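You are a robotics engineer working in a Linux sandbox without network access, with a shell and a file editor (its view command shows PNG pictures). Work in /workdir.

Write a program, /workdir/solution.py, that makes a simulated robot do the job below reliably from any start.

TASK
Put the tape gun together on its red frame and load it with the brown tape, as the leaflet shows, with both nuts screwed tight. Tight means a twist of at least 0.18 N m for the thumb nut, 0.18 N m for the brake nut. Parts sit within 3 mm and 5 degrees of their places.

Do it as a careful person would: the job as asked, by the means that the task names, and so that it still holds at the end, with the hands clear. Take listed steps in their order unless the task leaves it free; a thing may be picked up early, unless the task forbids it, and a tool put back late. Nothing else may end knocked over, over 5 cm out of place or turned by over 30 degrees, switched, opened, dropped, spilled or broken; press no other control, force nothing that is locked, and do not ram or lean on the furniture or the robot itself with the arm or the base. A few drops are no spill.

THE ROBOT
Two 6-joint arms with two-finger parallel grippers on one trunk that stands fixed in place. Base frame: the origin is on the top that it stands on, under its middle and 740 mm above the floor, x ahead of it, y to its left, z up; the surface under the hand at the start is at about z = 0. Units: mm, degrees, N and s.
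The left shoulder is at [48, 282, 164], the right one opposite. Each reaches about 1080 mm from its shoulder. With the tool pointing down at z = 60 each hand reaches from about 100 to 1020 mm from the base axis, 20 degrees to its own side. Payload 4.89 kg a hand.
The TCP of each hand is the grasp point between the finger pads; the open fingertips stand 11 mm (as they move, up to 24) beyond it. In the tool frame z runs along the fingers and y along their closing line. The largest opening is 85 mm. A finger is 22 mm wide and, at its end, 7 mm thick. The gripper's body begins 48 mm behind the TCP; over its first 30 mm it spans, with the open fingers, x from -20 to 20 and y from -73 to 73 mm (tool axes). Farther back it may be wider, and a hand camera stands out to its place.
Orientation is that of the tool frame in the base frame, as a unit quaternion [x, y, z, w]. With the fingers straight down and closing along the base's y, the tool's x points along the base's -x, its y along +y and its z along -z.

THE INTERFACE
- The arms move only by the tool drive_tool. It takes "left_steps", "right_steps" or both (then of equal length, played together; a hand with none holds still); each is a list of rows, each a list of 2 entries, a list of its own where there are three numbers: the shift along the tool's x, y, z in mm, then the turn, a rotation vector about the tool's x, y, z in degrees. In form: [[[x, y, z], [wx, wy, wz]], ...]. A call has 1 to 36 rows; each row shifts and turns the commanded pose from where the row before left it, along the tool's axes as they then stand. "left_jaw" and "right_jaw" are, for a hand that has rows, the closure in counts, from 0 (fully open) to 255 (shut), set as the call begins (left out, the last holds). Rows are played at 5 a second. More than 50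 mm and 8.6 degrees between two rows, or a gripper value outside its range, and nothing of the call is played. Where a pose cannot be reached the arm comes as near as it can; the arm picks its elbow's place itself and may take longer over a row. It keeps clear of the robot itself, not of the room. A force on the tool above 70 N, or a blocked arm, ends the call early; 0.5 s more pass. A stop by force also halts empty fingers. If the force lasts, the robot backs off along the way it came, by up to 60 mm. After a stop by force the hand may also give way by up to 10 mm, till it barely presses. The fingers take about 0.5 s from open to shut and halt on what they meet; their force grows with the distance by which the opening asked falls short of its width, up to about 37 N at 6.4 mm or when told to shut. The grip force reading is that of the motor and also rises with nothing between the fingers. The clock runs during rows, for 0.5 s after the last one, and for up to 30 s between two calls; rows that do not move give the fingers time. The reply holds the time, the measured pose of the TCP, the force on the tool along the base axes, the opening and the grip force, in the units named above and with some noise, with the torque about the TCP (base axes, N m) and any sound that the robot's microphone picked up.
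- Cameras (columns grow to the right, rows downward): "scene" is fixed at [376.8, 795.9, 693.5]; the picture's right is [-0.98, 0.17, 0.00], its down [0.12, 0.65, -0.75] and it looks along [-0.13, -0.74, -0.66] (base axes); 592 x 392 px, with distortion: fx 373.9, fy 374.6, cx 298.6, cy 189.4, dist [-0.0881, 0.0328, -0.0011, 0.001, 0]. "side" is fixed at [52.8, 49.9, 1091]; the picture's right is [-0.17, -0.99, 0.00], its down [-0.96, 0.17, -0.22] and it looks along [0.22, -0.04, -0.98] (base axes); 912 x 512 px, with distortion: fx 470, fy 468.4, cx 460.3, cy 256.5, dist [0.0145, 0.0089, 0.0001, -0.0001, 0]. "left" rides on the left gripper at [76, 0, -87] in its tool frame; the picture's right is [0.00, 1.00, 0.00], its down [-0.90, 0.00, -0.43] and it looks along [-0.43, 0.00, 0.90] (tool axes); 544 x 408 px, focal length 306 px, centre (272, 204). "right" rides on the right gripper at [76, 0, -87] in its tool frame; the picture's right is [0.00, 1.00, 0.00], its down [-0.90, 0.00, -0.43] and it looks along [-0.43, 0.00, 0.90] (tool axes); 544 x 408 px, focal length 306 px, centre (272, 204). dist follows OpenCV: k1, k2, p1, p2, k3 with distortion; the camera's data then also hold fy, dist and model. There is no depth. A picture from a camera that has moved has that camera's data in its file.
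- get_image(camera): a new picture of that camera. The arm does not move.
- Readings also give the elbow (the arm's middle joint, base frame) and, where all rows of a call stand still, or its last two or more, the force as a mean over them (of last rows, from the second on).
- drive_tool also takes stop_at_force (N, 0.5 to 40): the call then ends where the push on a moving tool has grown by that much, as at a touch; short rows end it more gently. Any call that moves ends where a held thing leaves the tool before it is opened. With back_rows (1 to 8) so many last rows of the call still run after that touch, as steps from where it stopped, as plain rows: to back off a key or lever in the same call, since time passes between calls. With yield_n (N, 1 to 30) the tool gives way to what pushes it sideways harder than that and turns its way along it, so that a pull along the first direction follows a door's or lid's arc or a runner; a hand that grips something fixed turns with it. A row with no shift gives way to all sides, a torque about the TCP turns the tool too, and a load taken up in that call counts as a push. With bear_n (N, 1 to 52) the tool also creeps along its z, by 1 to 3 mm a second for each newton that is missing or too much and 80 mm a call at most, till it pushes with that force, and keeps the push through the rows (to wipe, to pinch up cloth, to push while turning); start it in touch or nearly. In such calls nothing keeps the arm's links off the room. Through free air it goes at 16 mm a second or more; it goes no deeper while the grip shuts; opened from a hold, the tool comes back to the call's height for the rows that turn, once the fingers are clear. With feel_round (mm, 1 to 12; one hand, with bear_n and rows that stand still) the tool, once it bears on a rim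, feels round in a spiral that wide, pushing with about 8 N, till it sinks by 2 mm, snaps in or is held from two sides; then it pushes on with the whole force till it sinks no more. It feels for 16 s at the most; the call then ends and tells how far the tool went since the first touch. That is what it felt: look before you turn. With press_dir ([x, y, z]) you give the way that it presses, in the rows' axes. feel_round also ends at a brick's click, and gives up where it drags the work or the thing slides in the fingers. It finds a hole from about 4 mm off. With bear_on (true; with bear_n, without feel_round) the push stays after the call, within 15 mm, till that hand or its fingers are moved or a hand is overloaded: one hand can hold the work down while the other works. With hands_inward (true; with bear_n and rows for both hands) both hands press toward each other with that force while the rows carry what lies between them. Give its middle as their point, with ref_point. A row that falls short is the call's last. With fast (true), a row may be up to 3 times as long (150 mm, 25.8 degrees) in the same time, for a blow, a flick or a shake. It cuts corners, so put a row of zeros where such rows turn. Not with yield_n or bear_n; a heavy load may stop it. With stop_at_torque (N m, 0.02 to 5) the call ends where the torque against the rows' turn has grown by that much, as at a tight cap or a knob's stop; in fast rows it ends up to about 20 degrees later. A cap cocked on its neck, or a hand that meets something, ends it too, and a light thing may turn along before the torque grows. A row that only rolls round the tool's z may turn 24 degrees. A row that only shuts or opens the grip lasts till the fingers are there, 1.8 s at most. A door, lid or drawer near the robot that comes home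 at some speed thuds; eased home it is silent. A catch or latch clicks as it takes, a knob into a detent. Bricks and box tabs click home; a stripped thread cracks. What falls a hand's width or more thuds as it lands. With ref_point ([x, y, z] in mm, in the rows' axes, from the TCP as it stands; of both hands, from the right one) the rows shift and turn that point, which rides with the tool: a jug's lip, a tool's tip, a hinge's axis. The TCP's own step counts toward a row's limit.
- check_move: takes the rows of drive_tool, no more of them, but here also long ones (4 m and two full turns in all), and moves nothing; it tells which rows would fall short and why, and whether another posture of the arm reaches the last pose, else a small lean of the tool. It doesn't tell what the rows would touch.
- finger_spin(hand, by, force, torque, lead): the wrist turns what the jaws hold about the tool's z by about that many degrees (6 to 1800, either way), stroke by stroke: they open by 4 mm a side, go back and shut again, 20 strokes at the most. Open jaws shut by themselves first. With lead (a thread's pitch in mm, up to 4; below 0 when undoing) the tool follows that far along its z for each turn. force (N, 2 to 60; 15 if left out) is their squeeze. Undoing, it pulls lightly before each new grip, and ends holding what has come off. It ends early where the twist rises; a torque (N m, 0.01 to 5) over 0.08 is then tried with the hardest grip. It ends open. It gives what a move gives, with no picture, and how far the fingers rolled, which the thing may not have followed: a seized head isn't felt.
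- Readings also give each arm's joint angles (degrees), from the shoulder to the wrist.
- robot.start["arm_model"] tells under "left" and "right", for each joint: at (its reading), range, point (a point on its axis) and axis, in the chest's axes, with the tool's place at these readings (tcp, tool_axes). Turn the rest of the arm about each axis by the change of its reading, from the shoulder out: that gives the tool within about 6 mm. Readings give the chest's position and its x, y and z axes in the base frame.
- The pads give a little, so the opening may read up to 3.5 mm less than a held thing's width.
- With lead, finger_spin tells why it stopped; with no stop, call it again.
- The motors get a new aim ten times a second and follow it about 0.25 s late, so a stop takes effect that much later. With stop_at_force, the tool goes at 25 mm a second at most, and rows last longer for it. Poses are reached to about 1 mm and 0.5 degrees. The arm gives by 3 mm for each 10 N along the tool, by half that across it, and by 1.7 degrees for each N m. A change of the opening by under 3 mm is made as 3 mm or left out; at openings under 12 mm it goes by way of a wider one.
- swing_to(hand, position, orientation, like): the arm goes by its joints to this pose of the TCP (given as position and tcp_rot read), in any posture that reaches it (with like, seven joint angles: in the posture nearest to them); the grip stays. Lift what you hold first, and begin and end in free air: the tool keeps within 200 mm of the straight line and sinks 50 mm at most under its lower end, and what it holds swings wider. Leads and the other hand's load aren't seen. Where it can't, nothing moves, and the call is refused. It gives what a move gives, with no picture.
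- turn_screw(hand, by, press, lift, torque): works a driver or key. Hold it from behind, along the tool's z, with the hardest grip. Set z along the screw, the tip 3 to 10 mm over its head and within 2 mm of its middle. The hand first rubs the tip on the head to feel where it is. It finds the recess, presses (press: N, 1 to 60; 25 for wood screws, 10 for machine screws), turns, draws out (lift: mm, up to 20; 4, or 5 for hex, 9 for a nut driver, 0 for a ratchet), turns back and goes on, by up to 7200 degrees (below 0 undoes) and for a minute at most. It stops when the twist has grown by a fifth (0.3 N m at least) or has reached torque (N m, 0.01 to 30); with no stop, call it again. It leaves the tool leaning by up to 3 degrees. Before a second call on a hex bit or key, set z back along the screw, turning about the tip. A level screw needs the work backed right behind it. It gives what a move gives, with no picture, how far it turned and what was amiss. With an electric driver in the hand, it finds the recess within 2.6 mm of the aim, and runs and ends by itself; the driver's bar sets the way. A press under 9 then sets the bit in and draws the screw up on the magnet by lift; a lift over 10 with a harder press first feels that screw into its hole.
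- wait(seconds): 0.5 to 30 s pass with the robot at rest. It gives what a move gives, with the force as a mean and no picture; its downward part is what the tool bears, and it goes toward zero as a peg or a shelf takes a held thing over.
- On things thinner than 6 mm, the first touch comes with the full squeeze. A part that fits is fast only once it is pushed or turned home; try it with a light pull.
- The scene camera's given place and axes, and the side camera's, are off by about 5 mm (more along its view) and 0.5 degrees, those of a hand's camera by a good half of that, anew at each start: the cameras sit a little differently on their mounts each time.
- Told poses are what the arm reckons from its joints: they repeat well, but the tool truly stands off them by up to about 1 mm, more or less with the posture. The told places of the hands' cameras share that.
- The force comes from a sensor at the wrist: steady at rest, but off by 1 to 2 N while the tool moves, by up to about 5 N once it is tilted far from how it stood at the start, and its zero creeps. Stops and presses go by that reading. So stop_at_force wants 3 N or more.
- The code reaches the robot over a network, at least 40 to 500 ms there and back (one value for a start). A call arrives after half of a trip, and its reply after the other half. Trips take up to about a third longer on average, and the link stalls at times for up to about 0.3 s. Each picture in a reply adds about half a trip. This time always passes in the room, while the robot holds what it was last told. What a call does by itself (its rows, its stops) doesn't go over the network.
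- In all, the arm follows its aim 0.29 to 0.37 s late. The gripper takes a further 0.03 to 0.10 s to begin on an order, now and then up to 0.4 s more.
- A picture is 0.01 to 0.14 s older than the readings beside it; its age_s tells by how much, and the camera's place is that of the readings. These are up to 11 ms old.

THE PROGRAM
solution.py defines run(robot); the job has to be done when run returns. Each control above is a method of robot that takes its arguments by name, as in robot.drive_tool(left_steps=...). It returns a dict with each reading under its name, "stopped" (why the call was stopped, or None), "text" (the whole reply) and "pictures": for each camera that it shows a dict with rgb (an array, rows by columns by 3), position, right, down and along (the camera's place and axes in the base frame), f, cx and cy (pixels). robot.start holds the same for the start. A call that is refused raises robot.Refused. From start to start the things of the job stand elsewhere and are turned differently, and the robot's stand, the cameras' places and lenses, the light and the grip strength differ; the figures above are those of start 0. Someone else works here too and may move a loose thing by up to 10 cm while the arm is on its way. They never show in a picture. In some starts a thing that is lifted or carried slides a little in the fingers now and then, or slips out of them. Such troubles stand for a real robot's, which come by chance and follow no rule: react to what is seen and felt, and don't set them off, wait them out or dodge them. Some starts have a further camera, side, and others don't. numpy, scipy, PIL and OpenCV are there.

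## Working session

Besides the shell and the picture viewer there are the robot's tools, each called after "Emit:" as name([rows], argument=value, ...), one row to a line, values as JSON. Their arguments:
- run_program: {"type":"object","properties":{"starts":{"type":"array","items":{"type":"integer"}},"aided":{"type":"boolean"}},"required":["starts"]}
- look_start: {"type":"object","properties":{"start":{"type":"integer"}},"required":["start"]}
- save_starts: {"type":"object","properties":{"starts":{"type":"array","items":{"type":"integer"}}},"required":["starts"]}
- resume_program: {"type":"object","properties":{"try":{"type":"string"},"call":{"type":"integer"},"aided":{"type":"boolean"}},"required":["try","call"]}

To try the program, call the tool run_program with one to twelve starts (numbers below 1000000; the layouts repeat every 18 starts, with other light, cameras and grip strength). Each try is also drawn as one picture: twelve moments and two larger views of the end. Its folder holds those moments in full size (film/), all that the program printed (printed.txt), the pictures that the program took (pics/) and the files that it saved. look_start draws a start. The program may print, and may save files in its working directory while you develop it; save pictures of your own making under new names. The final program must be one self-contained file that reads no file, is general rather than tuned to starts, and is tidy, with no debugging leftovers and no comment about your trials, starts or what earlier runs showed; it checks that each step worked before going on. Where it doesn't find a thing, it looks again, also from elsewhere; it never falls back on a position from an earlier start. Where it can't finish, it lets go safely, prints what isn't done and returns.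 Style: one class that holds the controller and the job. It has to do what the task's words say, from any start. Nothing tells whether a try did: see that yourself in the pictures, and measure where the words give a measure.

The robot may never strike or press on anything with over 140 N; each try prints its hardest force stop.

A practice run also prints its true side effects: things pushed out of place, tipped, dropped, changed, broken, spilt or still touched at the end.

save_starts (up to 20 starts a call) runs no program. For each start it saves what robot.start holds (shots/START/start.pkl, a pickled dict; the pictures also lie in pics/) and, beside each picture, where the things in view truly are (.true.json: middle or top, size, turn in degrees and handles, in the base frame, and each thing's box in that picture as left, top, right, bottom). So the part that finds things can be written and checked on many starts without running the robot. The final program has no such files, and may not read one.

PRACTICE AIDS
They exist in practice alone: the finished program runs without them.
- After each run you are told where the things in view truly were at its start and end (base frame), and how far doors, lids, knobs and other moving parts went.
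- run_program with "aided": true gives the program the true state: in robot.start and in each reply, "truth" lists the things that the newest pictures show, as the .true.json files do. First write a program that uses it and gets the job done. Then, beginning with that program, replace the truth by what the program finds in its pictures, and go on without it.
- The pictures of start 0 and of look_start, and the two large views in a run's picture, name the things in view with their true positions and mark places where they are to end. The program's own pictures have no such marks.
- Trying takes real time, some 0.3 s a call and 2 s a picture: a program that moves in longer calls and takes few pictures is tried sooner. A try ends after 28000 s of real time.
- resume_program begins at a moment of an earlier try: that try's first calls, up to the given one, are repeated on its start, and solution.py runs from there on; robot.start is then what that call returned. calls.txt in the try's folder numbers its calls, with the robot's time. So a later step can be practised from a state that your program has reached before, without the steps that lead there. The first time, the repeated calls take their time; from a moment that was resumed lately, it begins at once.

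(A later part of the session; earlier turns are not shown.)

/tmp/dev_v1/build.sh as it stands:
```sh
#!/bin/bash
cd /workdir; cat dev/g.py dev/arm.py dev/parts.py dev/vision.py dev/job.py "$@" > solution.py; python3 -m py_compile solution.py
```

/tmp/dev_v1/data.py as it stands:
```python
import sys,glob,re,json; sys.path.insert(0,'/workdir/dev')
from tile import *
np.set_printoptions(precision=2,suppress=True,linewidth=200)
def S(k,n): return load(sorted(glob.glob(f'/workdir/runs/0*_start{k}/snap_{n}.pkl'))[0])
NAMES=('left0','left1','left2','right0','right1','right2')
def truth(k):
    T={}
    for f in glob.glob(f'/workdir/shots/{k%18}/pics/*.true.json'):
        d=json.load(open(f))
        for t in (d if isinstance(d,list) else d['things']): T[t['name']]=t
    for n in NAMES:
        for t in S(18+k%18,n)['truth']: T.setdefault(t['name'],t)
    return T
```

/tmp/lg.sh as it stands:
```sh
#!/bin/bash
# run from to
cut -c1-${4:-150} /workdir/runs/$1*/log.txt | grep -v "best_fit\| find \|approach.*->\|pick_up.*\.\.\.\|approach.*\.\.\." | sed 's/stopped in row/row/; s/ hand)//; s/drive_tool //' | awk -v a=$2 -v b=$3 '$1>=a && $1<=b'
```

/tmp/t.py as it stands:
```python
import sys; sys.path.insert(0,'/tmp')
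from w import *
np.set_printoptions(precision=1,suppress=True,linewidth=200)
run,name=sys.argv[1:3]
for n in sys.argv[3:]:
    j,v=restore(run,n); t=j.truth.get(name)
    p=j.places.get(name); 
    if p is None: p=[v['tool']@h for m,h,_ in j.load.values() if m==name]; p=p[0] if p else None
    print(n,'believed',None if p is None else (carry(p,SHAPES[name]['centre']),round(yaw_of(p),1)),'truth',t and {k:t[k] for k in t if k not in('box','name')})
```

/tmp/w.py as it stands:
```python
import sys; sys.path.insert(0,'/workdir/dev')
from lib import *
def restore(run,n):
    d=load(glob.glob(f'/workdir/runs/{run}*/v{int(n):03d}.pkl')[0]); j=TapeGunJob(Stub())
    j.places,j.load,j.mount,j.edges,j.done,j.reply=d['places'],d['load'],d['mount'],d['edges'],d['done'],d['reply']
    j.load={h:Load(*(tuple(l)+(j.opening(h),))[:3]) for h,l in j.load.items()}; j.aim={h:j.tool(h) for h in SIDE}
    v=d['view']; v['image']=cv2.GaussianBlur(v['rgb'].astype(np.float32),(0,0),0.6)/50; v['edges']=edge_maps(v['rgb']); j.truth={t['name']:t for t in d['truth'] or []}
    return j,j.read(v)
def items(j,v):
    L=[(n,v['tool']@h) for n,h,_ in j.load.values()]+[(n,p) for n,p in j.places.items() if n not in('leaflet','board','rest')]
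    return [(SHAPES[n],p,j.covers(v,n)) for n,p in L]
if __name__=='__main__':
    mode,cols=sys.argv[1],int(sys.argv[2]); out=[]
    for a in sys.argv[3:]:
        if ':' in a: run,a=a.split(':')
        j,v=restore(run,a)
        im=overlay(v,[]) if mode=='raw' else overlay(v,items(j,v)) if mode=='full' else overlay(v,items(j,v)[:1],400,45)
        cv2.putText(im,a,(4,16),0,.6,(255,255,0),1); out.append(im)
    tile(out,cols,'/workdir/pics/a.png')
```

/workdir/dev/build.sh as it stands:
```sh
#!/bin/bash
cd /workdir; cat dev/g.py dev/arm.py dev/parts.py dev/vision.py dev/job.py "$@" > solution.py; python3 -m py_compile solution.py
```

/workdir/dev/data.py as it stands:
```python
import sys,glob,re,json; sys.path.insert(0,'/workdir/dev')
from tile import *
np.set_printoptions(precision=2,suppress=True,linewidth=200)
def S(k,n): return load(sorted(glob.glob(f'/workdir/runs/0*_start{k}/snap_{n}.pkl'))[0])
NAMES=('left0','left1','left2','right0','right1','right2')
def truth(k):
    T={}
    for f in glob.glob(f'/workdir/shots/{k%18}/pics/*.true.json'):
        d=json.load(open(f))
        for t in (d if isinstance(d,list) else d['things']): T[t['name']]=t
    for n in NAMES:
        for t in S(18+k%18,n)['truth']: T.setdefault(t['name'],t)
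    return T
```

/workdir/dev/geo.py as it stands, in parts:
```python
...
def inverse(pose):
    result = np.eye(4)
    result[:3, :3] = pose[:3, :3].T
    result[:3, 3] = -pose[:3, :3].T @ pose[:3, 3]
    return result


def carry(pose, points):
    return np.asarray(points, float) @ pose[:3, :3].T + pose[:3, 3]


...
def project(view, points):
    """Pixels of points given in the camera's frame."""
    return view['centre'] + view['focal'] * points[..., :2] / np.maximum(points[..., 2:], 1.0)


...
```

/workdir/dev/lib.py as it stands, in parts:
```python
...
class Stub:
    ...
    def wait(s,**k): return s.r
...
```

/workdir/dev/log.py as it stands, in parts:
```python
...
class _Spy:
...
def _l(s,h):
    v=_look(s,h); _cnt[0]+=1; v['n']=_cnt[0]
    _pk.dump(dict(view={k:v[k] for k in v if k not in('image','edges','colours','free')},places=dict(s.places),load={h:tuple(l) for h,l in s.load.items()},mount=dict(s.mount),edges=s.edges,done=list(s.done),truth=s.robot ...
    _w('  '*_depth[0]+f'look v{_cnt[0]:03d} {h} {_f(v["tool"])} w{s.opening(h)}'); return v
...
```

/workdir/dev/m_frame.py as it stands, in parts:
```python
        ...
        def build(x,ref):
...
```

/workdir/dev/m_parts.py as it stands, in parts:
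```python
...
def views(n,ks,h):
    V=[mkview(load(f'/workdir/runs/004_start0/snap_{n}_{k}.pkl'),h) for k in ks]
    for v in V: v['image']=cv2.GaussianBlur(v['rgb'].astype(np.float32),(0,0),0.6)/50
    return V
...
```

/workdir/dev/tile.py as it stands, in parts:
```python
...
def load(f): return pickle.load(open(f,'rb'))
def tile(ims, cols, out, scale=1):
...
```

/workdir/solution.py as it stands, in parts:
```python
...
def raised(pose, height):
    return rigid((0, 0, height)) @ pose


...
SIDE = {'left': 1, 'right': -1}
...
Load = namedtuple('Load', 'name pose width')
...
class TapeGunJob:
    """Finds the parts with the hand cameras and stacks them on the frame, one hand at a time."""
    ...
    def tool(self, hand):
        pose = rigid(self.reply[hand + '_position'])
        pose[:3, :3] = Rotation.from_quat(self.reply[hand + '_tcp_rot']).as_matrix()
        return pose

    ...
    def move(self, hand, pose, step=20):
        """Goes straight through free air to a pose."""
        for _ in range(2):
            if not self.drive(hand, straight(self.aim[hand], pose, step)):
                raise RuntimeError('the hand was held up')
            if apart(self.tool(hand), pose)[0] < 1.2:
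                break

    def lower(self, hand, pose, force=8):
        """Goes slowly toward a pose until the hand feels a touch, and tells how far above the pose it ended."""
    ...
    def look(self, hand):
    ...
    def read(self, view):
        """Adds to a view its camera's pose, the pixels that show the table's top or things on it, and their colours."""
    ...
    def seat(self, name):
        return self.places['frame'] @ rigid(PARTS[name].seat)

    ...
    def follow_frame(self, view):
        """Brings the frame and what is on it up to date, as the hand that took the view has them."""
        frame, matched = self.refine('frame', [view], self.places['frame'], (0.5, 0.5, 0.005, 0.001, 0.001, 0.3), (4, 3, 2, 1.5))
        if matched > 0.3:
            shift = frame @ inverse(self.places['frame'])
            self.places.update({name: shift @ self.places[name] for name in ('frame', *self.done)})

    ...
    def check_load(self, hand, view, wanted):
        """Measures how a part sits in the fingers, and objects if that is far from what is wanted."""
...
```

```bash
cd /workdir; grep -A14 "def rise" /tmp/dev_v1/job.py; grep -A18 "def drive" /tmp/dev_v1/job.py;  grep -A24 "def travel" /tmp/dev_v1/job.py; grep -A32 "def put_on_pin" /tmp/dev_v1/job.py
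```

```text
    def rise(self, hand):
        """Goes straight up until the fingers and their load are above whatever stands near them."""
        balls = self.bulk(hand, self.tool(hand)[None], self.opening(hand), loaded=True)[2][0, FIRST_HAND_BALL:]
        floor, lowest = CARRY_HEIGHT, (balls[:, 2] - balls[:, 3]).min()
        for name, pose in self.places.items():
            if name != 'leaflet' and shape_gaps(SHAPES[name], pose, balls).min() < 20:
                floor = max(floor, carry(pose, SHAPES[name]['corners'])[:, 2].max() + 14)
        if lowest < floor:
            self.move(hand, raised(self.aim[hand], floor - lowest), 14)

    def check_load(self, hand, view):
        """Measures how a part sits in the fingers."""
        name, held = self.load[hand]
        pose, matched = self.refine(name, [view], view['tool'] @ held, (3, 0.4, 3, 0.5, 5, 0.8), (8, 6, 4, 3, 2, 1.5), view['tool'])
        if matched > 0.3:
    def drive(self, hand, poses, **options):
        """Drives through poses and tells whether the hand came to the last one."""
        poses = [*poses, poses[-1]]
        for chunk in np.array_split(poses, -(-len(poses) // 36)):
            self.reply = self.robot.drive_tool(**self.rows(hand, list(chunk)), **options)
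            miss, (distance, angle) = inverse(chunk[-1]) @ self.tool(hand), apart(chunk[-1], self.tool(hand))
            share = 1.0 if self.reply['stopped'] or distance > 1.2 or angle > 0.7 else 0.3
            self.aim[hand] = chunk[-1] @ rigid(share * miss[:3, 3], share * turn_of(miss))
            if hand in self.load and self.opening(hand) < PARTS[self.load[hand][0]]['grasp'][4] / 2:
                del self.load[hand]
                raise RuntimeError('it slipped out of the fingers')
            if self.reply['stopped'] or distance > 6:
                return False
        return True

    def move(self, hand, pose, step=20):
        """Goes straight through free air to a pose."""
        for _ in range(2):
            if not self.drive(hand, straight(self.aim[hand], pose, step)):
    def travel(self, hand, pose):
        """Takes a hand to a pose by a way that keeps clear of everything known."""
        base, side, refusals = self.base[hand], SIDE[hand], 0
        for corners in self.ways(stance_of(base, side, self.aim[hand]), stance_of(base, side, pose)):
            poses = stance_path(base, side, corners, 28 if hand in self.load else 40)
            links, room, balls = self.bulk(hand, poses, self.opening(hand), loaded=True)
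            spare = np.min([self.room(hand, links, room, balls), 3 * (self.gaps(balls) - 12),
                            self.gap_between_arms(hand, balls, self.tool(OTHER[hand])) - 24,
                            3 * ((balls[..., 2] - balls[..., 3]).min(1) - CARRY_HEIGHT + 6)], 0)
            gone = np.r_[0, np.linalg.norm(np.diff(poses[:, :3, 3], axis=0), axis=1).cumsum()]
            wanted = np.minimum(0, np.minimum(spare[0] + gone / 3, spare[-1] + (gone[-1] - gone) / 3) - 3)
            if (spare < wanted).any():
                continue
            if self.reachable(hand, poses):
                if not self.drive(hand, list(poses)):
                    raise RuntimeError('the arm was held up on its way')
                if apart(self.tool(hand), pose) > (1.2,):
                    self.move(hand, pose)
                return
            refusals += 1
            if refusals > 8:
                break
        self.barred.append((hand, pose))
        raise RuntimeError('there is no clear way')

    def put_on_pin(self, name, hand, turn):
        """Threads a held part onto its pin as far as it goes, and lets go of it."""
        part = PARTS[name]
        clear = part['pin'] - part['seat'][2] + 8

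        def target():
            return self.seat(name) @ turn @ inverse(self.load[hand][1])

        self.travel(hand, raised(target(), clear + 8))
        for nudge in ((0, 0), (0, 0), (1.5, 0), (-1.5, 0), (0, 1.5), (0, -1.5)):
            for _ in range(3):
                view = self.look(hand)
                self.check_load(hand, view)
                self.follow_frame(view)
                over = rigid((*nudge, clear)) @ target()
                miss = over[:3, 3] - self.tool(hand)[:3, 3]
                settled = np.hypot(*miss[:2]) < 2 and apart(over, self.tool(hand))[1] < 2
                self.move(hand, over)
                if settled:
                    break
            short = self.lower(hand, raised(over, -clear - 1.5)) - 1.5
            if short < min(8, clear - 12):
                return self.let_go(hand, name)
            self.move(hand, raised(over, 4))
        raise RuntimeError('it does not go onto its pin')

    def let_go(self, hand, name):
        self.move(hand, raised(self.tool(hand), 0.8))
        self.places[name] = self.tool(hand) @ self.load.pop(hand)[1]
        self.jaws(hand, self.opening(hand) + RELEASE)

    def put_down(self, name, hand, place):
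        pose = place @ inverse(self.load[hand][1])
```

```bash
cd /workdir; /tmp/lg.sh 012_start0 85 125 190; echo;  sed -n 88,110p runs/012_start0/calls.txt | tr '\n' ';'; echo; /tmp/lg.sh 015_start0 390 476 170
```

```text
  94   166     look v019 right <168.5 222.9 110.2 y35.5 t0.2> w85.3
  94   166     sight wiper flap view -> True
  98   176     lower right <169.5 224.6 46.0 y34.6 t0.0> -> -0.23
 100   181   put_on_pin wiper flap right <0.0 0.0 0.0 y0.0 t0.0> ...
 105   188     look v020 right <337.5 64.8 127.4 y0.1 t0.2> w15.9
 105   188       in hand wiper flap: shift [-0.5  0.2  2.8] turn [-0.8  1.5  2.4]
 108   191     look v021 right <337.4 65.6 122.1 y2.2 t1.9> w15.9
 108   191       in hand wiper flap: shift [-0.8 -0.2  0.9] turn [-0.4 -0.   0.3]
 110   197     lower right <336.5 65.6 63.4 y2.7 t2.1> -> 0.27
 112   201   inspect wiper flap right ...
 116   207     look v022 right <335.7 65.6 130.3 y2.7 t1.8> w84.5
 116   207   inspect wiper flap right -> ([ 0.1 -0.8  1.7] 0.07 1.40)
 116   207 install pressure roller ...
 116   207     choose pressure roller False -> {hand:left grasp:<0.0 0.0 45.6 y-15.0 t0.0> opening:50 place:<338.4 33.8 16.0 y-59.1 t0.0> final:True}
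 124   222     look v023 left <285.2 186.3 110.2 y-24.4 t0.2> w85.3
 124   222     sight pressure roller view -> True

88 152.3 s drive_tool;89 152.9 s check_move;90 158.3 s drive_tool;91 163.8 s drive_tool;92 165.0 s drive_tool;93 166.2 s wait;94 166.3 s get_image;95 166.9 s check_move;96 169.4 s drive_tool;97 170.6 s drive_tool;98 176.0 s drive_tool;99 178.2 s drive_tool;100 180.8 s drive_tool;101 181.0 s check_move;102 185.3 s drive_tool;103 186.6 s drive_tool;104 187.8 s wait;105 187.9 s get_image;106 189.4 s drive_tool;107 190.6 s wait;108 190.8 s get_image;109 192.3 s drive_tool;110 197.3 s drive_tool;
 391   893     look v062 left <323.3 -374.8 101.1 y-60.0 t0.3> w84.8
 391   893     sight brake nut view -> True
 395   903     lower left <323.6 -375.0 26.9 y-59.9 t0.0> -> -0.71
 399   909     look v063 left <323.7 -374.6 107.8 y-60.0 t0.4> w35.1
 399   909       in hand brake nut: shift [0.3 0.8 0. ] turn [0. 0. 0.] 
 399   909   put_on_pin brake nut Plan(19 left w36 o58 at<408.0 -41.9 104.8 y-44.9 t0.0>) ...
 401   914    ! left [397.5, -175.0, 147.3] F[-0.6, -1.3, -0.6] w0.0 heard: thud / row 17 (left: the held thing left the tool; the commanded p
 401   914   put_on_pin brake nut Plan(19 left w36 o58 at<408.0 -41.9 104.8 y-44.9 t0.0>) RAISED a part slipped out of the fingers
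 401   914   search brake nut ...
 410   928     look v064 left <397.1 -174.2 264.2 y-119.8 t0.2> w85.3
 414   937     look v065 left <337.4 -196.8 256.1 y19.9 t14.8> w85.3
 414   937     study brake nut <394.0 -230.3 -0.0 y2.7 t0.0> ...
 421   955       look v066 right <386.9 -220.4 146.6 y-59.8 t15.0> w85.3
 426   964       look v067 right <464.2 -204.7 126.0 y20.3 t22.4> w85.3
 430   970       look v068 right <381.9 -157.6 125.9 y100.1 t21.9> w85.3
 430   970     choose brake nut -> Plan(19 right w36 o58 at<408.0 -41.9 104.8 y30.1 t0.0>)
 430   970   obstacle brake nut -> None
 430   970     choose brake nut False -> Plan(19 right w36 o58 at<408.0 -41.9 104.8 y30.1 t0.0>)
 434   980     look v069 right <395.2 -229.3 100.9 y5.1 t0.1> w85.3
 434   980     sight brake nut view -> True
 438   990     lower right <395.1 -229.7 26.9 y5.0 t0.0> -> -0.89
 442   996     look v070 right <394.6 -229.5 107.6 y5.1 t0.4> w34.8
 442   996       in hand brake nut: shift [-0.1  1.3 -0. ] turn [ 0.1 -0.   0. ] 
 442   996   put_on_pin brake nut Plan(19 right w36 o58 at<408.0 -41.9 104.8 y30.1 t0.0>) ...
 446  1002     look v071 right <408.7 -43.9 148.2 y29.9 t0.4> w34.8
 446  1002       in hand brake nut: shift [-0.1  0.1  0. ] turn [0. 0. 0.] 
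 449  1008    ! right [407.7, -42.7, 111.6] F[-0.5, -0.5, 0.6] w34.8 row 8 (right: touch
 449  1008     lower right <408.1 -42.7 102.5 y30.0 t0.1> -> 9.06
 452  1013   put_on_pin brake nut Plan(19 right w36 o58 at<408.0 -41.9 104.8 y30.1 t0.0>) -> 7.56
 452  1013   inspect brake nut right ...
 455  1016     look v072 right <408.0 -42.7 137.5 y29.9 t0.2> w84.8
 455  1016   inspect brake nut right -> 7.55
 455  1016   screw_down brake nut ...
 459  1020     look v073 right <407.3 -41.4 109.0 y30.4 t0.4> w84.8
 462  1027     lower right <407.5 -41.1 115.8 y29.8 t0.0> -> 0.55
 463  1092    ! finger_spin right [406.8, -43.0, 113.4] F[-0.3, -0.2, -0.3] w52.1 fingers rolled: 1050.0
 464  1156    ! finger_spin right [407.3, -43.6, 110.8] F[-0.2, -0.1, -0.6] w52.1 fingers rolled: 900.0
 465  1192    ! finger_spin right [407.3, -44.4, 109.9] F[-0.1, -0.5, -0.7] w52.1 fingers rolled: 252.0 / stopped: the twist at the wrist rose to the torque asked for
 466  1194   press brake nut ...
 470  1197     look v074 right <407.5 -40.6 136.2 y30.0 t0.2> w52.1
 473  1203    ! right [407.8, -41.4, 118.0] F[0.4, 0.0, 1.3] w14.0 row 11 (right: touch
 473  1203     lower right <407.9 -41.4 110.0 y30.5 t0.0> -> 8.05
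 476  1210 end
```

```bash
cd /workdir; cat > /tmp/a.py <<'E'
import sys; sys.path.insert(0,'/workdir/dev')
from lib import *
np.set_printoptions(precision=1,suppress=True,linewidth=200)
for run in ('012_start0','015_start0','013_start42','015_start42','013_start43','015_start43','013_start44','015_start44'):
    seen=set(); o=[]
    for f in sorted(glob.glob(f'/workdir/runs/{run}/v*.pkl')):
        d=load(f)
        for h,l in d['load'].items():
            if l[0] not in seen:
                seen.add(l[0]); o.append(f"{l[0].split()[-1]} F{d['reply'][h+'_finger_force']} w{d['reply'][h+'_grip_width']} z{l[1][2,3]:.0f}")
    print(run,' | '.join(o))
E
python3 /tmp/a.py; /tmp/lg.sh 015_start43 100 215 170
```

```text
012_start0 flap F37.0 w15.9 z46 | roller F36.4 w27.5 z46 | grip F37.1 w39.2 z30 | bar F36.7 w28.1 z18 | nut F37.2 w27.3 z28 | hub F35.8 w26.7 z51 | tape F36.6 w11.6 z55 | disc F36.4 w30.8 z24 | nut F37.1 w34.8 z27
015_start0 flap F36.9 w15.9 z46 | roller F36.2 w27.3 z47 | grip F36.8 w39.2 z30 | bar F36.7 w28.1 z17 | nut F36.7 w27.3 z27 | hub F36.3 w26.7 z49 | tape F36.5 w11.6 z55 | disc F36.7 w30.8 z26 | nut F36.6 w35.1 z26
013_start42 flap F27.4 w15.9 z46 | roller F26.9 w28.1 z46 | grip F27.1 w39.2 z30 | bar F26.8 w28.1 z18 | nut F27.3 w27.5 z28
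015_start42 flap F26.8 w15.9 z46 | roller F26.8 w27.5 z47 | grip F26.9 w39.2 z29 | bar F27.0 w27.5 z16 | nut F26.9 w27.3 z29 | hub F26.7 w55.6 z49 | tape F26.7 w11.9 z55 | disc F26.6 w31.3 z26 | nut F26.3 w34.8 z27
013_start43 flap F32.2 w16.0 z46 | roller F31.6 w27.6 z46 | grip F31.4 w38.8 z27 | bar F31.6 w28.0 z18 | nut F31.5 w28.0 z27 | hub F32.2 w26.7 z50
015_start43 flap F32.1 w16.0 z46
013_start44 flap F28.2 w15.9 z47 | roller F27.7 w26.7 z46 | grip F25.4 w38.1 z29
015_start44 flap F28.1 w15.9 z46 | roller F27.6 w27.3 z44 | grip F27.6 w39.3 z29
 101   168     look v020 left <195.1 84.6 127.8 y-46.5 t0.4> w16.0
 101   168       in hand wiper flap: shift [ 0.1 -0.  -0. ] turn [0.1 0.1 0. ] 
 101   168   put_on_pin wiper flap Plan(22 left w16 o38 at<387.5 65.3 61.9 y0.0 t0.0>) ...
 103   171    ! left [328.0, 62.2, 155.7] F[-0.5, -0.1, -0.1] w0.0 row 10 (left: the held thing left the tool; the commanded pose is now the m
 103   171   put_on_pin wiper flap Plan(22 left w16 o38 at<387.5 65.3 61.9 y0.0 t0.0>) RAISED a part slipped out of the fingers
 103   171   search wiper flap ...
 108   179     look v021 left <328.1 63.1 265.1 y-100.1 t0.3> w85.3
 112   189     look v022 left <398.3 121.1 246.7 y40.2 t21.8> w85.3
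 112   189     study wiper flap <241.3 89.5 8.1 y-65.5 t90.0> ...
 118   202       look v023 right <239.1 125.9 146.1 y-20.1 t15.1> w85.3
 124   210       look v024 right <262.4 142.7 144.9 y60.1 t0.3> w85.3
 128   217       look v025 right <259.6 114.3 146.5 y140.1 t15.1> w85.3
 128   217     choose wiper flap -> Plan(32 right w51 o73 at<229.3 60.7 21.9 y61.0 t0.0>)
 128   217   obstacle wiper flap -> None
 128   217     choose wiper flap False -> Plan(32 right w51 o73 at<229.3 60.7 21.9 y61.0 t0.0>)
 132   228     look v026 right <232.8 111.7 101.3 y25.4 t0.1> w85.3
 132   228     sight wiper flap view -> True
 136   239     lower right <232.1 111.7 21.9 y25.3 t0.0> -> 1.09
 140   245     look v027 right <231.6 111.5 105.7 y25.4 t0.1> w51.2
 140   245       in hand wiper flap: shift [-0.4 -0.1 -0.1] turn [ 0.   0.1 -0.3] 
 140   245   put_down right (arr(1, 4, 4)) ...
 143   256    ! right [228.6, 60.4, 23.1] F[0.6, 0.0, -0.2] w50.8 row 30 (right: touch
 143   256     lower right <228.7 60.1 19.2 y60.9 t0.1> -> 3.92
 146   261     choose wiper flap -> Plan(31 right w51 o73 at<229.3 60.7 21.9 y61.0 t0.0>)
 146   261   obstacle wiper flap -> None
 146   261     choose wiper flap False -> Plan(31 right w51 o73 at<229.3 60.7 21.9 y61.0 t0.0>)
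 151   266     look v028 right <229.6 61.0 100.9 y60.8 t0.2> w85.3
 151   266     sight wiper flap view -> True
 155   277     lower right <229.4 59.7 23.0 y61.4 t0.1> -> 0.08
 159   283     look v029 right <229.3 59.3 103.9 y61.3 t0.1> w50.8
 159   283       in hand wiper flap: shift [-1.9  0.  19.8] turn [-0.3 15.3  0.1] the wiper flap has slid too far in the fingers
 159   283   pick_up wiper flap Plan(31 right w51 o73 at<229.3 60.7 21.9 y61.0 t0.0>) RAISED the wiper flap has slid too far in the fingers
 160   286   put_down right [4] ...
 163   294    ! right [224.9, 52.0, 33.8] F[1.4, -0.1, 1.1] w50.8 row 30 (right: touch
 163   294     lower right <224.5 52.1 30.7 y61.0 t15.3> -> 3.13
 166   300     choose wiper flap -> Plan(31 right w51 o73 at<229.3 60.7 21.9 y61.0 t0.0>)
 166   300   obstacle wiper flap -> None
 166   300     choose wiper flap False -> Plan(31 right w51 o73 at<229.3 60.7 21.9 y61.0 t0.0>)
 171   305     look v030 right <229.7 60.1 101.6 y61.3 t0.2> w85.3
 171   305     sight wiper flap view -> True
 175   316     lower right <230.1 59.0 21.9 y61.4 t0.1> -> 1.29
 179   322     look v031 right <229.8 59.0 105.2 y61.3 t0.1> w50.8
 179   322       in hand wiper flap: shift [-2.1 -0.1  1.4] turn [-0.1 -0.8  0.3] 
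 179   322   put_down right (arr(1, 4, 4)) ...
 182   331    ! right [228.9, 59.4, 23.3] F[0.1, 0.2, 0.0] w50.8 row 30 (right: touch
 182   331     lower right <228.8 59.6 21.2 y61.2 t0.7> -> 2.12
 185   336     choose wiper flap -> Plan(58 right w51 o73 at<229.3 60.7 21.9 y61.0 t0.0>)
 185   336   obstacle wiper flap -> None
 185   336     choose wiper flap False -> Plan(58 right w51 o73 at<229.3 60.7 21.9 y61.0 t0.0>)
 190   341     look v032 right <228.7 61.4 101.1 y61.3 t0.4> w85.3
 190   341     sight wiper flap view -> True
 194   352     lower right <229.8 59.3 21.1 y61.2 t0.5> -> -0.74
 198   358     look v033 right <230.4 60.0 103.9 y60.9 t0.4> w51.2
 198   358       in hand wiper flap: shift [-0.6 -0.1 -0. ] turn [-0.  0. -0.] 
 198   358   put_down right (arr(1, 4, 4)) ...
 201   367    ! right [229.7, 61.9, 21.3] F[0.3, -0.4, 0.8] w51.2 row 30 (right: touch
 201   367     lower right <229.4 61.1 17.9 y60.7 t0.1> -> 3.41
 204   372     choose wiper flap -> Plan(31 right w51 o73 at<229.3 60.7 21.9 y61.0 t0.0>)
 204   372   obstacle wiper flap -> None
 204   372     choose wiper flap False -> Plan(31 right w51 o73 at<229.3 60.7 21.9 y61.0 t0.0>)
 209   377     look v034 right <229.5 61.6 101.1 y60.4 t0.3> w85.3
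 209   377     sight wiper flap view -> True
 213   388     lower right <230.1 60.4 22.0 y60.3 t0.2> -> 0.78
```

```bash
cd /workdir; /tmp/lg.sh 015_start42 425 500 170; echo; /tmp/lg.sh 015_start44 195 231 170 | grep -v "put_down"; python3 /tmp/t.py 015_start43 'wiper flap' 26 28; ls runs/015_start42/ | grep -v pkl
```

```text
 425   943   put_on_pin brake disc Plan(36 left w32 o54 at<308.9 -140.5 92.8 y-43.8 t0.0>) -> -1.57
 425   943   inspect brake disc left ...
 428   946     look v067 left <309.0 -140.7 128.2 y-43.7 t0.2> w85.3
 428   946   inspect brake disc left -> 0.38
 428   946 install brake nut ...
 428   946     choose brake nut -> Plan(45 left w36 o58 at<305.9 -136.3 104.3 y-59.2 t24.0>)
 428   946   obstacle brake nut -> None
 428   946     choose brake nut False -> Plan(45 left w36 o58 at<305.9 -136.3 104.3 y-59.2 t24.0>)
 432   955     look v068 left <173.9 -345.7 103.7 y-140.3 t23.9> w85.3
 432   955     sight brake nut view -> True
 436   965     lower left <174.9 -345.2 26.3 y-140.4 t24.0> -> 0.32
 440   971     look v069 left <175.1 -345.4 109.0 y-140.3 t23.9> w34.8
 440   971       in hand brake nut: shift [ 2.1 -0.  -3.3] turn [-0.1  1.   0. ] 
 440   971   put_on_pin brake nut Plan(45 left w36 o58 at<305.9 -136.3 104.3 y-59.2 t24.0>) ...
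 442   976    ! left [271.2, -217.8, 147.0] F[0.1, 1.2, 0.7] w0.0 heard: thud / row 18 (left: the held thing left the tool; the commanded pose
 442   976   put_on_pin brake nut Plan(45 left w36 o58 at<305.9 -136.3 104.3 y-59.2 t24.0>) RAISED a part slipped out of the fingers
 442   976   search brake nut ...
 450   989     look v070 left <201.7 -276.8 246.3 y-139.8 t22.0> w85.3
 454   998     look v071 left <356.9 -186.0 246.7 y20.1 t22.0> w85.3
 458  1006     look v072 left <388.8 268.8 450.0 y-0.0 t0.1> w85.3
 462  1011     look v073 left <400.0 59.7 450.4 y-0.1 t15.0> w85.3
 466  1016     look v074 left <169.0 81.2 450.2 y-0.1 t24.9> w85.3
 470  1021     look v075 right <389.1 -268.9 450.2 y0.1 t0.3> w85.3
 474  1026     look v076 right <400.0 -59.7 449.8 y0.1 t14.8> w85.3
 480  1033     look v077 right <170.0 -81.3 449.9 y0.1 t25.0> w85.3
 484  1038     look v078 left <380.9 226.8 399.6 y-59.8 t20.2> w85.3
 488  1047     look v079 left <389.9 157.9 400.3 y70.1 t10.1> w85.3
 494  1061     look v080 left <246.0 -10.5 420.1 y-69.9 t24.8> w85.3
 498  1066     look v081 left <411.5 222.1 400.1 y-119.9 t10.1> w85.3

 198   436    ! right [388.9, -68.4, 61.7] F[0.9, -0.2, 0.5] w27.9 row 2 (right: touch
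 198   436     lower right <388.6 -68.2 59.3 y74.7 t0.7> -> 2.37
 201   443   put_on_pin pressure roller Plan(14 right w28 o50 at<387.0 -67.5 61.4 y74.8 t0.0>) -> 0.87
 201   443   inspect pressure roller right ...
 204   447     look v035 right <388.4 -68.7 128.2 y74.6 t0.4> w84.9
 204   447   inspect pressure roller right -> 0.67
 204   447 install pistol grip ...
 204   447     choose pistol grip -> Plan(8 left w39 o61 at<340.2 -127.8 52.4 y-167.9 t0.0>)
 204   447   obstacle pistol grip -> None
 204   447     choose pistol grip False -> Plan(8 left w39 o61 at<340.2 -127.8 52.4 y-167.9 t0.0>)
 211   462     look v036 left <392.5 334.7 101.6 y-41.0 t0.2> w84.9
 211   462     sight pistol grip view -> True
 215   474     lower left <391.2 333.8 28.6 y-41.1 t0.0> -> -0.26
 219   481     look v037 left <390.7 333.9 110.3 y-41.0 t0.2> w39.3
 219   481       in hand pistol grip: shift [0.2 0.9 0.2] turn [-0.  -0.  -0.1] 
 219   481   put_on_pin pistol grip Plan(8 left w39 o61 at<340.2 -127.8 52.4 y-167.9 t0.0>) ...
 224   494     look v038 left <339.3 -127.4 150.5 y-167.6 t0.3> w39.3
 224   494       in hand pistol grip: shift [ 0.1 -0.1  0.1] turn [ 0.2 -0.2  0.1] 
 227   502    ! left [339.1, -128.1, 90.1] F[-0.4, 0.6, 1.8] w39.3 row 14 (left: touch
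 227   502     lower left <339.1 -127.4 51.1 y-167.5 t0.3> -> 39.02
 229   503     look v039 left <338.9 -128.2 90.4 y-167.6 t0.5> w39.3
 229   503       in hand pistol grip: shift [-8.1 -0.1  0.5] turn [-0.3 22.5 -0.8] the pistol grip has slid too far in the fingers
 229   503   put_on_pin pistol grip Plan(8 left w39 o61 at<340.2 -127.8 52.4 y-167.9 t0.0>) RAISED the pistol grip has slid too far in the fingers
 230   507 install pistol grip RAISED the pistol grip could not be fitted
 230   507 end
26 believed (array([252.3, 121.5,   8. ]), -65.6) truth {'centre': [251.0, 122.0, 8.0], 'size': [18.0, 60.0, 51.0], 'yaw': -155.0, 'tilt': 90, 'foot_top_z': [-2.0, 18.0]}
28 believed (array([240.2,  80.2,   9.1]), -30.1) truth {'centre': [239.0, 80.0, 8.0], 'size': [18.0, 60.0, 51.0], 'yaw': -119.0, 'tilt': 90, 'foot_top_z': [-2.0, 18.0]}
calls.txt
film.png
log.txt
printed.txt
solution.py
```

```bash
cd /workdir; python3 /tmp/w.py full 3 015_start42:69 70 71 77 015_start44:38 39
```

```text
(no output)
```

View /workdir/pics/a.png

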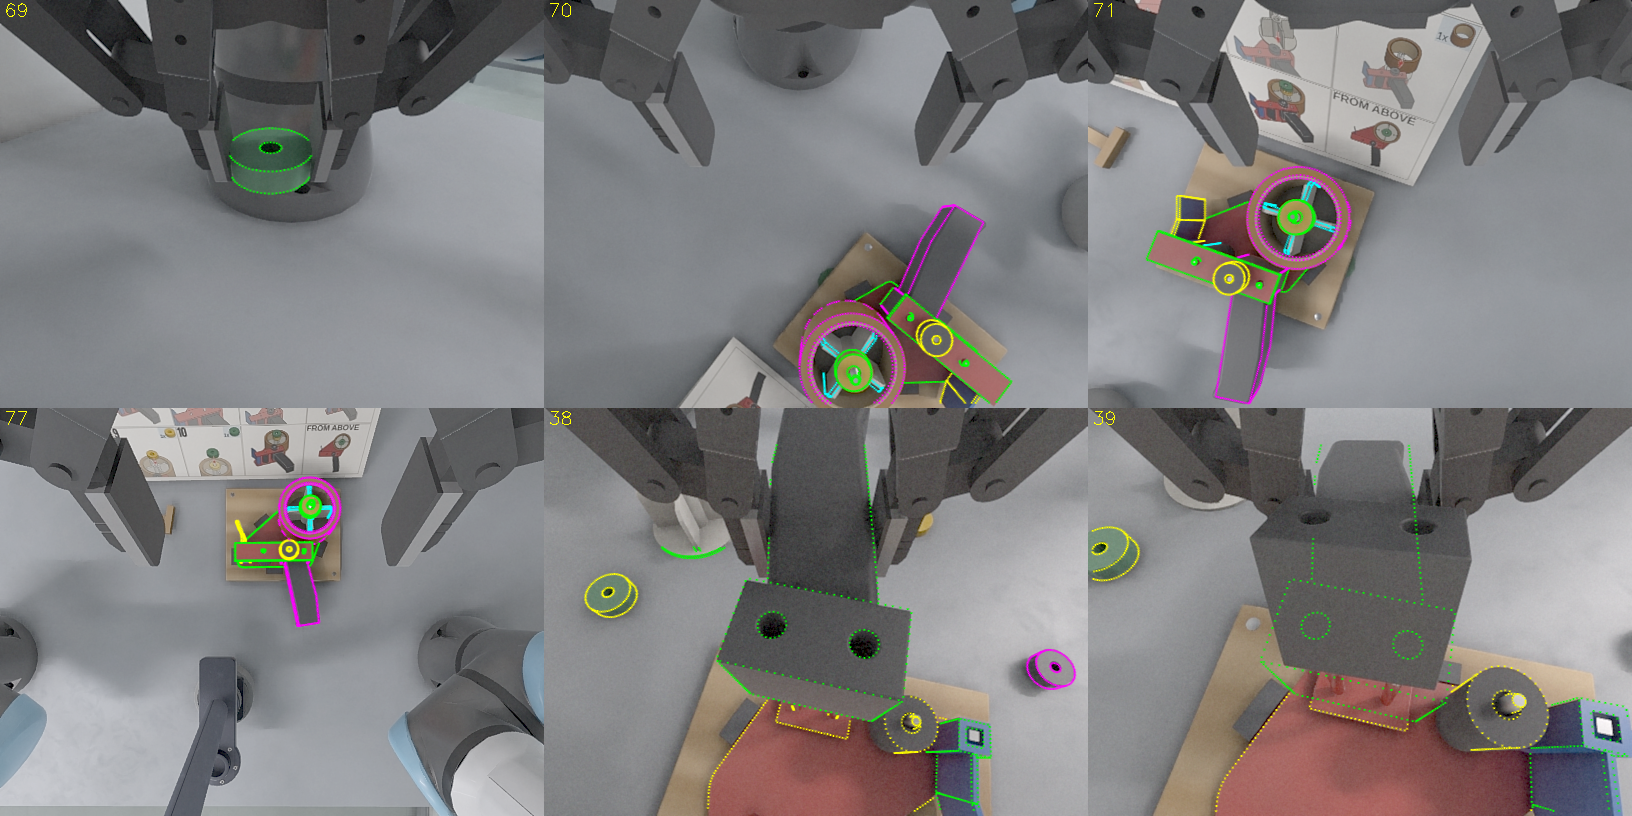

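View /workdir/runs/015_start42/film.png

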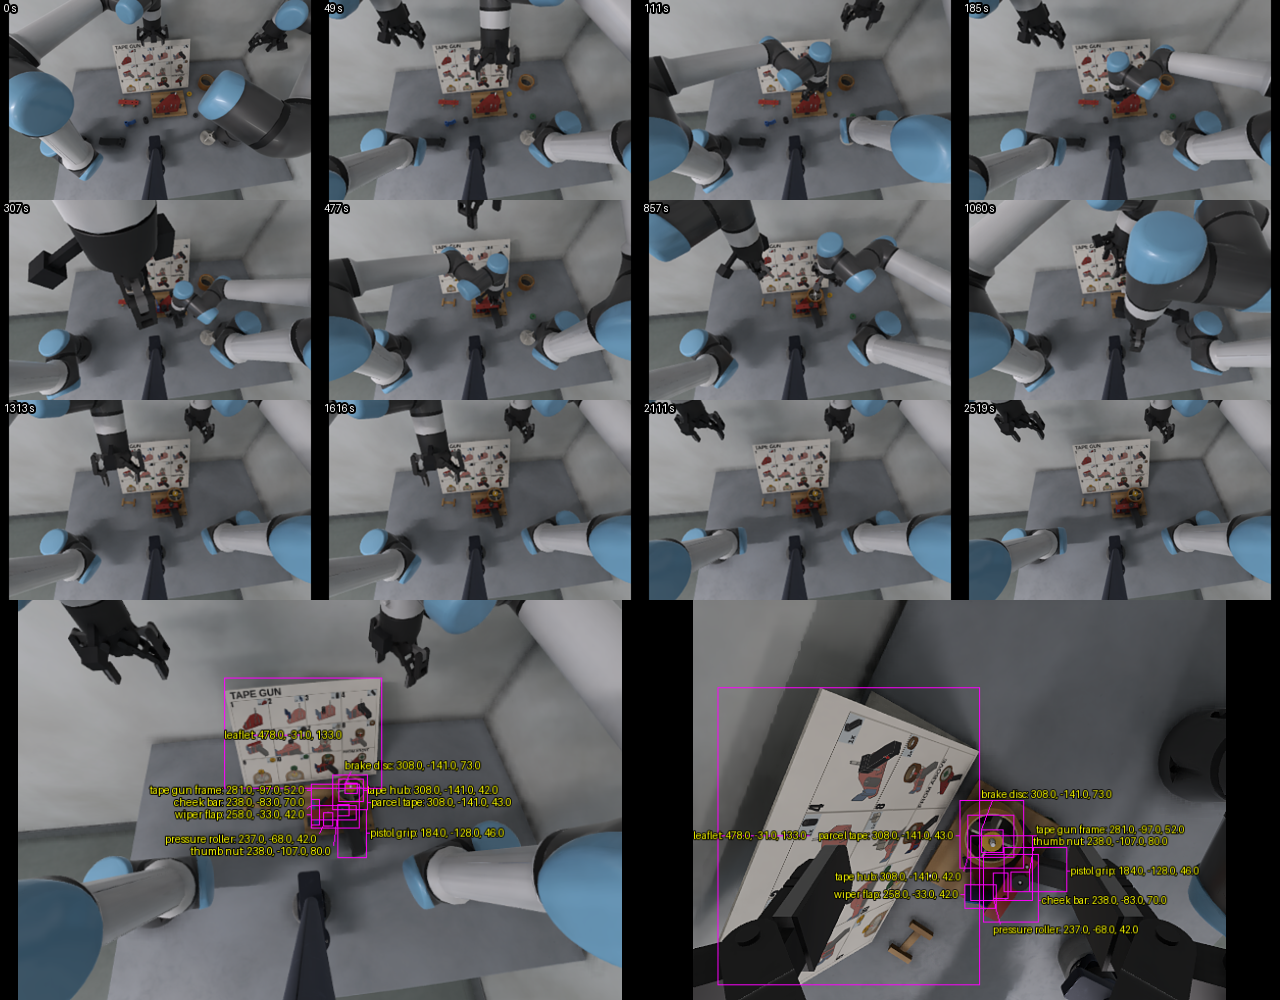

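```bash
cd /workdir; cat > /tmp/z.py <<'E'
import sys; sys.path.insert(0,'/tmp')
from w import *
# z.py RUN x y z half views...
run=sys.argv[1]; P=np.array([float(a) for a in sys.argv[2:5]]); half=float(sys.argv[5]); out=[]
for n in sys.argv[6:]:
    j,v=restore(run,n); L=carry(inverse(v['camera']),P); px=project(v,L); s=200/(half*v['focal']/L[2])
    im=(255*(v['rgb']/255.)**.5).astype(np.uint8)
    im=cv2.warpAffine(im,np.array([[s,0,200-px[0]*s],[0,s,200-px[1]*s]]),(400,400),flags=cv2.INTER_CUBIC)[::-1,::-1].copy()
    cv2.putText(im,n,(4,16),0,.6,(255,255,0),1); out.append(im)
tile(out,4,'/workdir/pics/a.png')
E
python3 /tmp/z.py 015_start42 270 -195 8 60 70 71 80 83
```

```text
(no output)
```

View /workdir/pics/a.png

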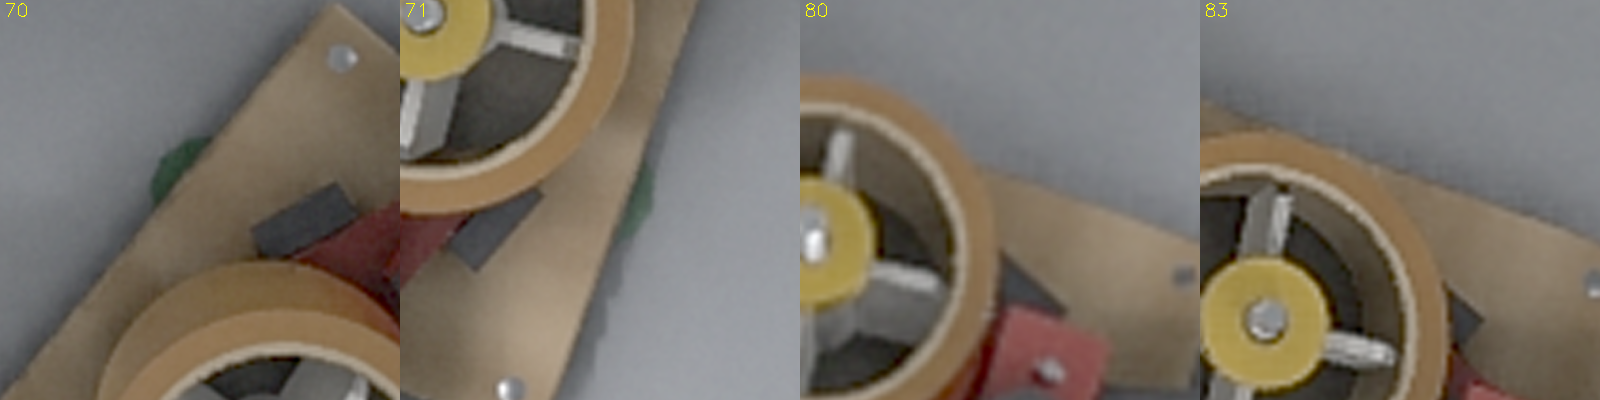

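```bash
cd /workdir; cat > /tmp/a.py <<'E'
import sys; sys.path.insert(0,'/workdir/dev')
from lib import *
np.set_printoptions(precision=3,suppress=True,linewidth=200)
R={}
for run in ('015_start0','015_start42','015_start44'):
    prev=None
    for f in sorted(glob.glob(f'/workdir/runs/{run}/v*.pkl')):
        d=load(f); h=d['view']['hand']
        if prev is not None and h in d['load'] and h not in prev['load']:
            Rm=d['view']['tool'][:3,:3]
            dF=np.array(d['reply'][h+'_force'])-prev['reply'][h+'_force']; dT=np.array(d['reply'][h+'_wrist_torque'])-prev['reply'][h+'_wrist_torque']
            R.setdefault(d['load'][h][0],[]).append(np.r_[dF[2],Rm.T@dT])
        prev=d
for n,v in R.items(): print(n,np.array(v).tolist() if n=='pistol grip' else np.array(v)[:,0])
E
python3 /tmp/a.py; for r in 012_start0 012_start18 012_start19 012_start20 013_start{39,40,41,42,43,44,45,46} 015_start{0,42,44}; do echo "== $r"; awk '/install pistol grip/,/install cheek/' runs/$r/log.txt | grep "in hand\|touch\|lower" | sed 's/.*in hand pistol grip://; s/.*lower.*->/lower/; s/.*drive_tool.*\] F/F/; s/ stopped.*//' | tr '\n' '|' | sed 's/  */ /g' | cut -c1-420; echo; done
```

```text
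wiper flap [-1.1 -1.  -0.6]
pressure roller [ 0.2 -0.2 -1.1 -0.6  0.1]
pistol grip [[-2.4000000000000004, -0.05496001320696946, -0.17852963965846386, 0.010323018536687486], [-1.2, 0.1025163776966552, 0.019505674886066398, 0.02024650466613483], [-1.7999999999999998, 0.03802055267828334, -0.1392362306131189, 0.029456911900066104]]
cheek bar [-1.1 -1.2]
thumb nut [-1.4 -0.5]
tape hub [-1.3 -0.4 -0.2]
parcel tape [-1.6 -0.7]
brake disc [-0.4 -0.2 -0.2]
brake nut [-1.   0.  -0.9]
== 012_start0
lower 1.23| shift [-0.8 0.5 -0.2] turn [ 0.4 2.3 -0.6]| shift [-0.5 -0.1 -0.1] turn [ 0.6 0.2 -0.1]|lower 0.68|

== 012_start18
lower 1.54| shift [ 0.3 -0.5 -0.2] turn [-0.1 0.4 -0.2]|F[-0.6, -0.3, 1.2] w39.3|lower 40.64| shift [ 0.5 -0.2 3.3] turn [-0.1 -0.7 0.2]|F[-0.3, 0.4, 1.0] w39.3|lower 36.76| shift [ 0.4 -0.1 0.5] turn [ 0.1 -2.2 -0.1]| shift [ 0. -0. -0.1] turn [ 0.1 -0.4 0. ]|F[-0.9, 0.7, 2.1] w39.3|lower 31.48| shift [-0.3 -0. -0.2] turn [-0.1 -8.8 -0.3]| shift [ 2.1 0.4 -6.3] turn [ 0.2 -9.4 -0.4]| shift [ 0.3 0.1 -0.5] turn [ 0.1

== 012_start19
lower 0.91| shift [-0.5 -0.3 -0.2] turn [ 0.1 -2. 0.2]| shift [ 0. -0. 0.] turn [ 0.3 -0. 0. ]|lower 1.28|

== 012_start20
lower -0.83| 147 275 in hand brake disc: shift [0.1 0. 0.2] turn [ 0.1 -0.1 -0. ]|F[0.5, 0.2, 1.4] w31.7|lower 3.55|lower 0.51| shift [ 0.7 -0.4 -0.5] turn [ 0.1 -3.6 0.3]| shift [ 0.9 -0. 0.3] turn [-0.5 2.5 -0.3]| shift [-0. -0. 0.] turn [-0.5 0. 0.1]|lower 1.42|

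== 013_start39
lower 1.47| shift [0.1 0.7 0.3] turn [ 0.2 -0.2 0.3]|lower 0.17|

== 013_start40
lower 1.55| shift [-0.6 0.2 -0.6] turn [-0.2 -0.3 -0. ]|lower 1.02|

== 013_start41
lower 0.21| 148 241 in hand tape hub: shift [-0.6 0.2 -0.1] turn [ 0.1 0. -0.1]|F[-0.2, 0.7, 0.3] w26.9|lower 4.13|lower 0.80| shift [0.1 0.4 0.5] turn [ 0.1 -0.3 -0.3]|lower 0.09|

== 013_start42
lower 0.85| shift [-0.2 0.7 -0.3] turn [-0.2 -0.3 0.3]|lower 0.73|

== 013_start43
lower -1.40| shift [-1.2 -1.2 2.5] turn [-0.1 -0.8 0.6]| shift [-1.3 -0. 0. ] turn [ 0.5 -0.9 0. ]|F[0.3, -0.2, -0.5] w38.8|lower 44.00| shift [0. 0. 0.] turn [0. 0. 0.]|F[0.1, -0.5, 0.7] w38.8|lower 44.50| shift [0. 0. 0.] turn [0. 0. 0.]|F[1.2, -0.1, 0.7] w38.8|lower 44.40| shift [0. 0. 0.] turn [0. 0. 0.]| shift [0. 0. 0.] turn [0. 0. 0.]|F[-0.2, 0.1, 0.7] w38.8|lower 44.00| shift [0. 0. 0.] turn [0. 0. 0.]| shift

== 013_start44
lower 0.33| shift [-0. 0.3 0.8] turn [0. 0.7 0.6]| 153 319 lower left <339.6 -128.7 52.2 y-167.0 t1.1> RAISED it slipped out of the fingers|lower 1.20| shift [ 0.1 0.4 -0.2] turn [ 0. -0.3 -0.1]|F[0.0, 0.6, -0.1] w39.3|lower 44.51| shift [0.8 0.5 1. ] turn [ 0.7 1.9 -1. ]|F[0.7, 0.2, -1.0] w39.3|lower 44.30| shift [-0.7 0.2 1.4] turn [ 0.3 -0.7 0. ]| shift [0.5 0.1 1.3] turn [ 0.4 1.2 -0.2]|F[-0.7, 0.6, 0.5] w39.3|lo

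== 013_start45
lower -1.05| shift [-0.2 0.4 -0.3] turn [ 0.1 -0.2 0.2]|lower 0.85|

== 013_start46
lower -0.51| shift [ 0. 0.3 -0.3] turn [-0.2 -0.3 -0. ]|lower 0.55|

== 015_start0
lower 0.45| shift [-0. 1. -0.3] turn [-0.3 -0.2 0.1] | shift [-5.4 0. 1.3] turn [ 0. -1.9 -0.1] |lower 0.87|

== 015_start42
lower 0.23| shift [ 0.3 0.8 -0.3] turn [-0.4 -0.3 -0.2] | shift [-0. -0.1 0. ] turn [-0. 0. 0.3] |lower 0.48|

== 015_start44
lower -0.26| shift [0.2 0.9 0.2] turn [-0. -0. -0.1] | shift [ 0.1 -0.1 0.1] turn [ 0.2 -0.2 0.1] |F[-0.4, 0.6, 1.8] w39.3|lower 39.02| shift [-8.1 -0.1 0.5] turn [-0.3 22.5 -0.8] the pistol grip has slid too far in the fingers|
```

```bash
cd /workdir; cat > dev/resume.py <<'E'
"""resume.py RUN VIEW [body-file]: builds solution.py that starts from the state logged at that view."""
import sys,glob,pickle,base64,subprocess,re
import numpy as np
run,n=sys.argv[1],int(sys.argv[2]); folder=glob.glob(f'/workdir/runs/{run}*')[0]
sys.path.insert(0,'/workdir/dev'); from data import load
d=load(f'{folder}/v{n:03d}.pkl')
def plain(x):
    if isinstance(x,np.ndarray): return f'np.array({x.tolist()})'
    if isinstance(x,dict): return '{'+','.join(f'{k!r}:{plain(v)}' for k,v in x.items())+'}'
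    if isinstance(x,(list,tuple)): return ('[%s]' if isinstance(x,list) else '(%s,)')%','.join(map(plain,x))
    return repr(x.item() if hasattr(x,'item') else x)
call=[l.split()[0] for l in open(folder+'/log.txt') if f'look v{n:03d}' in l][0]
body=open(sys.argv[3]).read() if len(sys.argv)>3 else ''
src=f'''
_S={plain({k:d.get(k,{}) for k in ('places','load','mount','edges','done','lost')})}
def _body(J):
    J.survey=lambda: None; inst=J.install; J.install=lambda n: None if n in J.done else inst(n); J.run()
{body}
def run(robot):
    global _J
    spy=_Spy(robot); spy.n={call}; spy.start=dict(robot.wait(seconds=0.5)); spy.start['arm_model']={{h:{{'point':[[60,420*s,0]]}} for h,s in SIDE.items()}}
    _J=J=TapeGunJob(spy); J.base={plain(d['base']) if 'base' in d else 'J.base'}
    J.places,J.mount,J.edges,J.done,J.lost=(_S[k] for k in ('places','mount','edges','done','lost')); J.load={{h:Load(*l) for h,l in _S['load'].items()}}
    _body(J); print('done',len(J.done),'time',spy.t)
'''
open('/tmp/res_tail.py','w').write(src)
subprocess.run(['/workdir/dev/build.sh','dev/log.py','/tmp/res_tail.py'])
print('try',folder.split('/')[-1],'call',call)
E
sed -i 's/edges=s.edges,done=/edges=s.edges,base=s.base,lost=dict(s.lost),done=/' dev/log.py
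cat > /tmp/b.py <<'E'
def _body(J):
    h='left'; name='pistol grip'
    v=J.look(h); J.check_load(h,v,J.load[h].pose); J.follow_frame(v)
    T=J.seat(name)@inverse(J.load[h].pose)
    J.move(h,raised(T,70)); J.look(h)
    for z in (58,48,38,20,0):
        s=J.lower(h,raised(T,z),force=3); v=J.look(h)
        print(z,round(s,1),J.reply[h+'_force'],J.reply[h+'_wrist_torque'],(inverse(T)@J.tool(h))[:3,3])
        try: J.check_load(h,v,J.load[h].pose)
        except RuntimeError as e: print(e); break
E
python3 dev/resume.py 015_start44 38 /tmp/b.py; python3 -c "
import pickle;d=pickle.load(open('shots/0/start.pkl','rb'));print(d['arm_model']['left']['point'][0],d['arm_model']['right']['point'][0])"; ls shots | tr '\n' ' '
```

```text
try 015_start44 call 224
[60.0, 420.0, 0.0] [60.0, -420.0, 0.0]
0 1 10 11 12 13 14 15 16 17 2 3 4 5 6 7 8 9 
```

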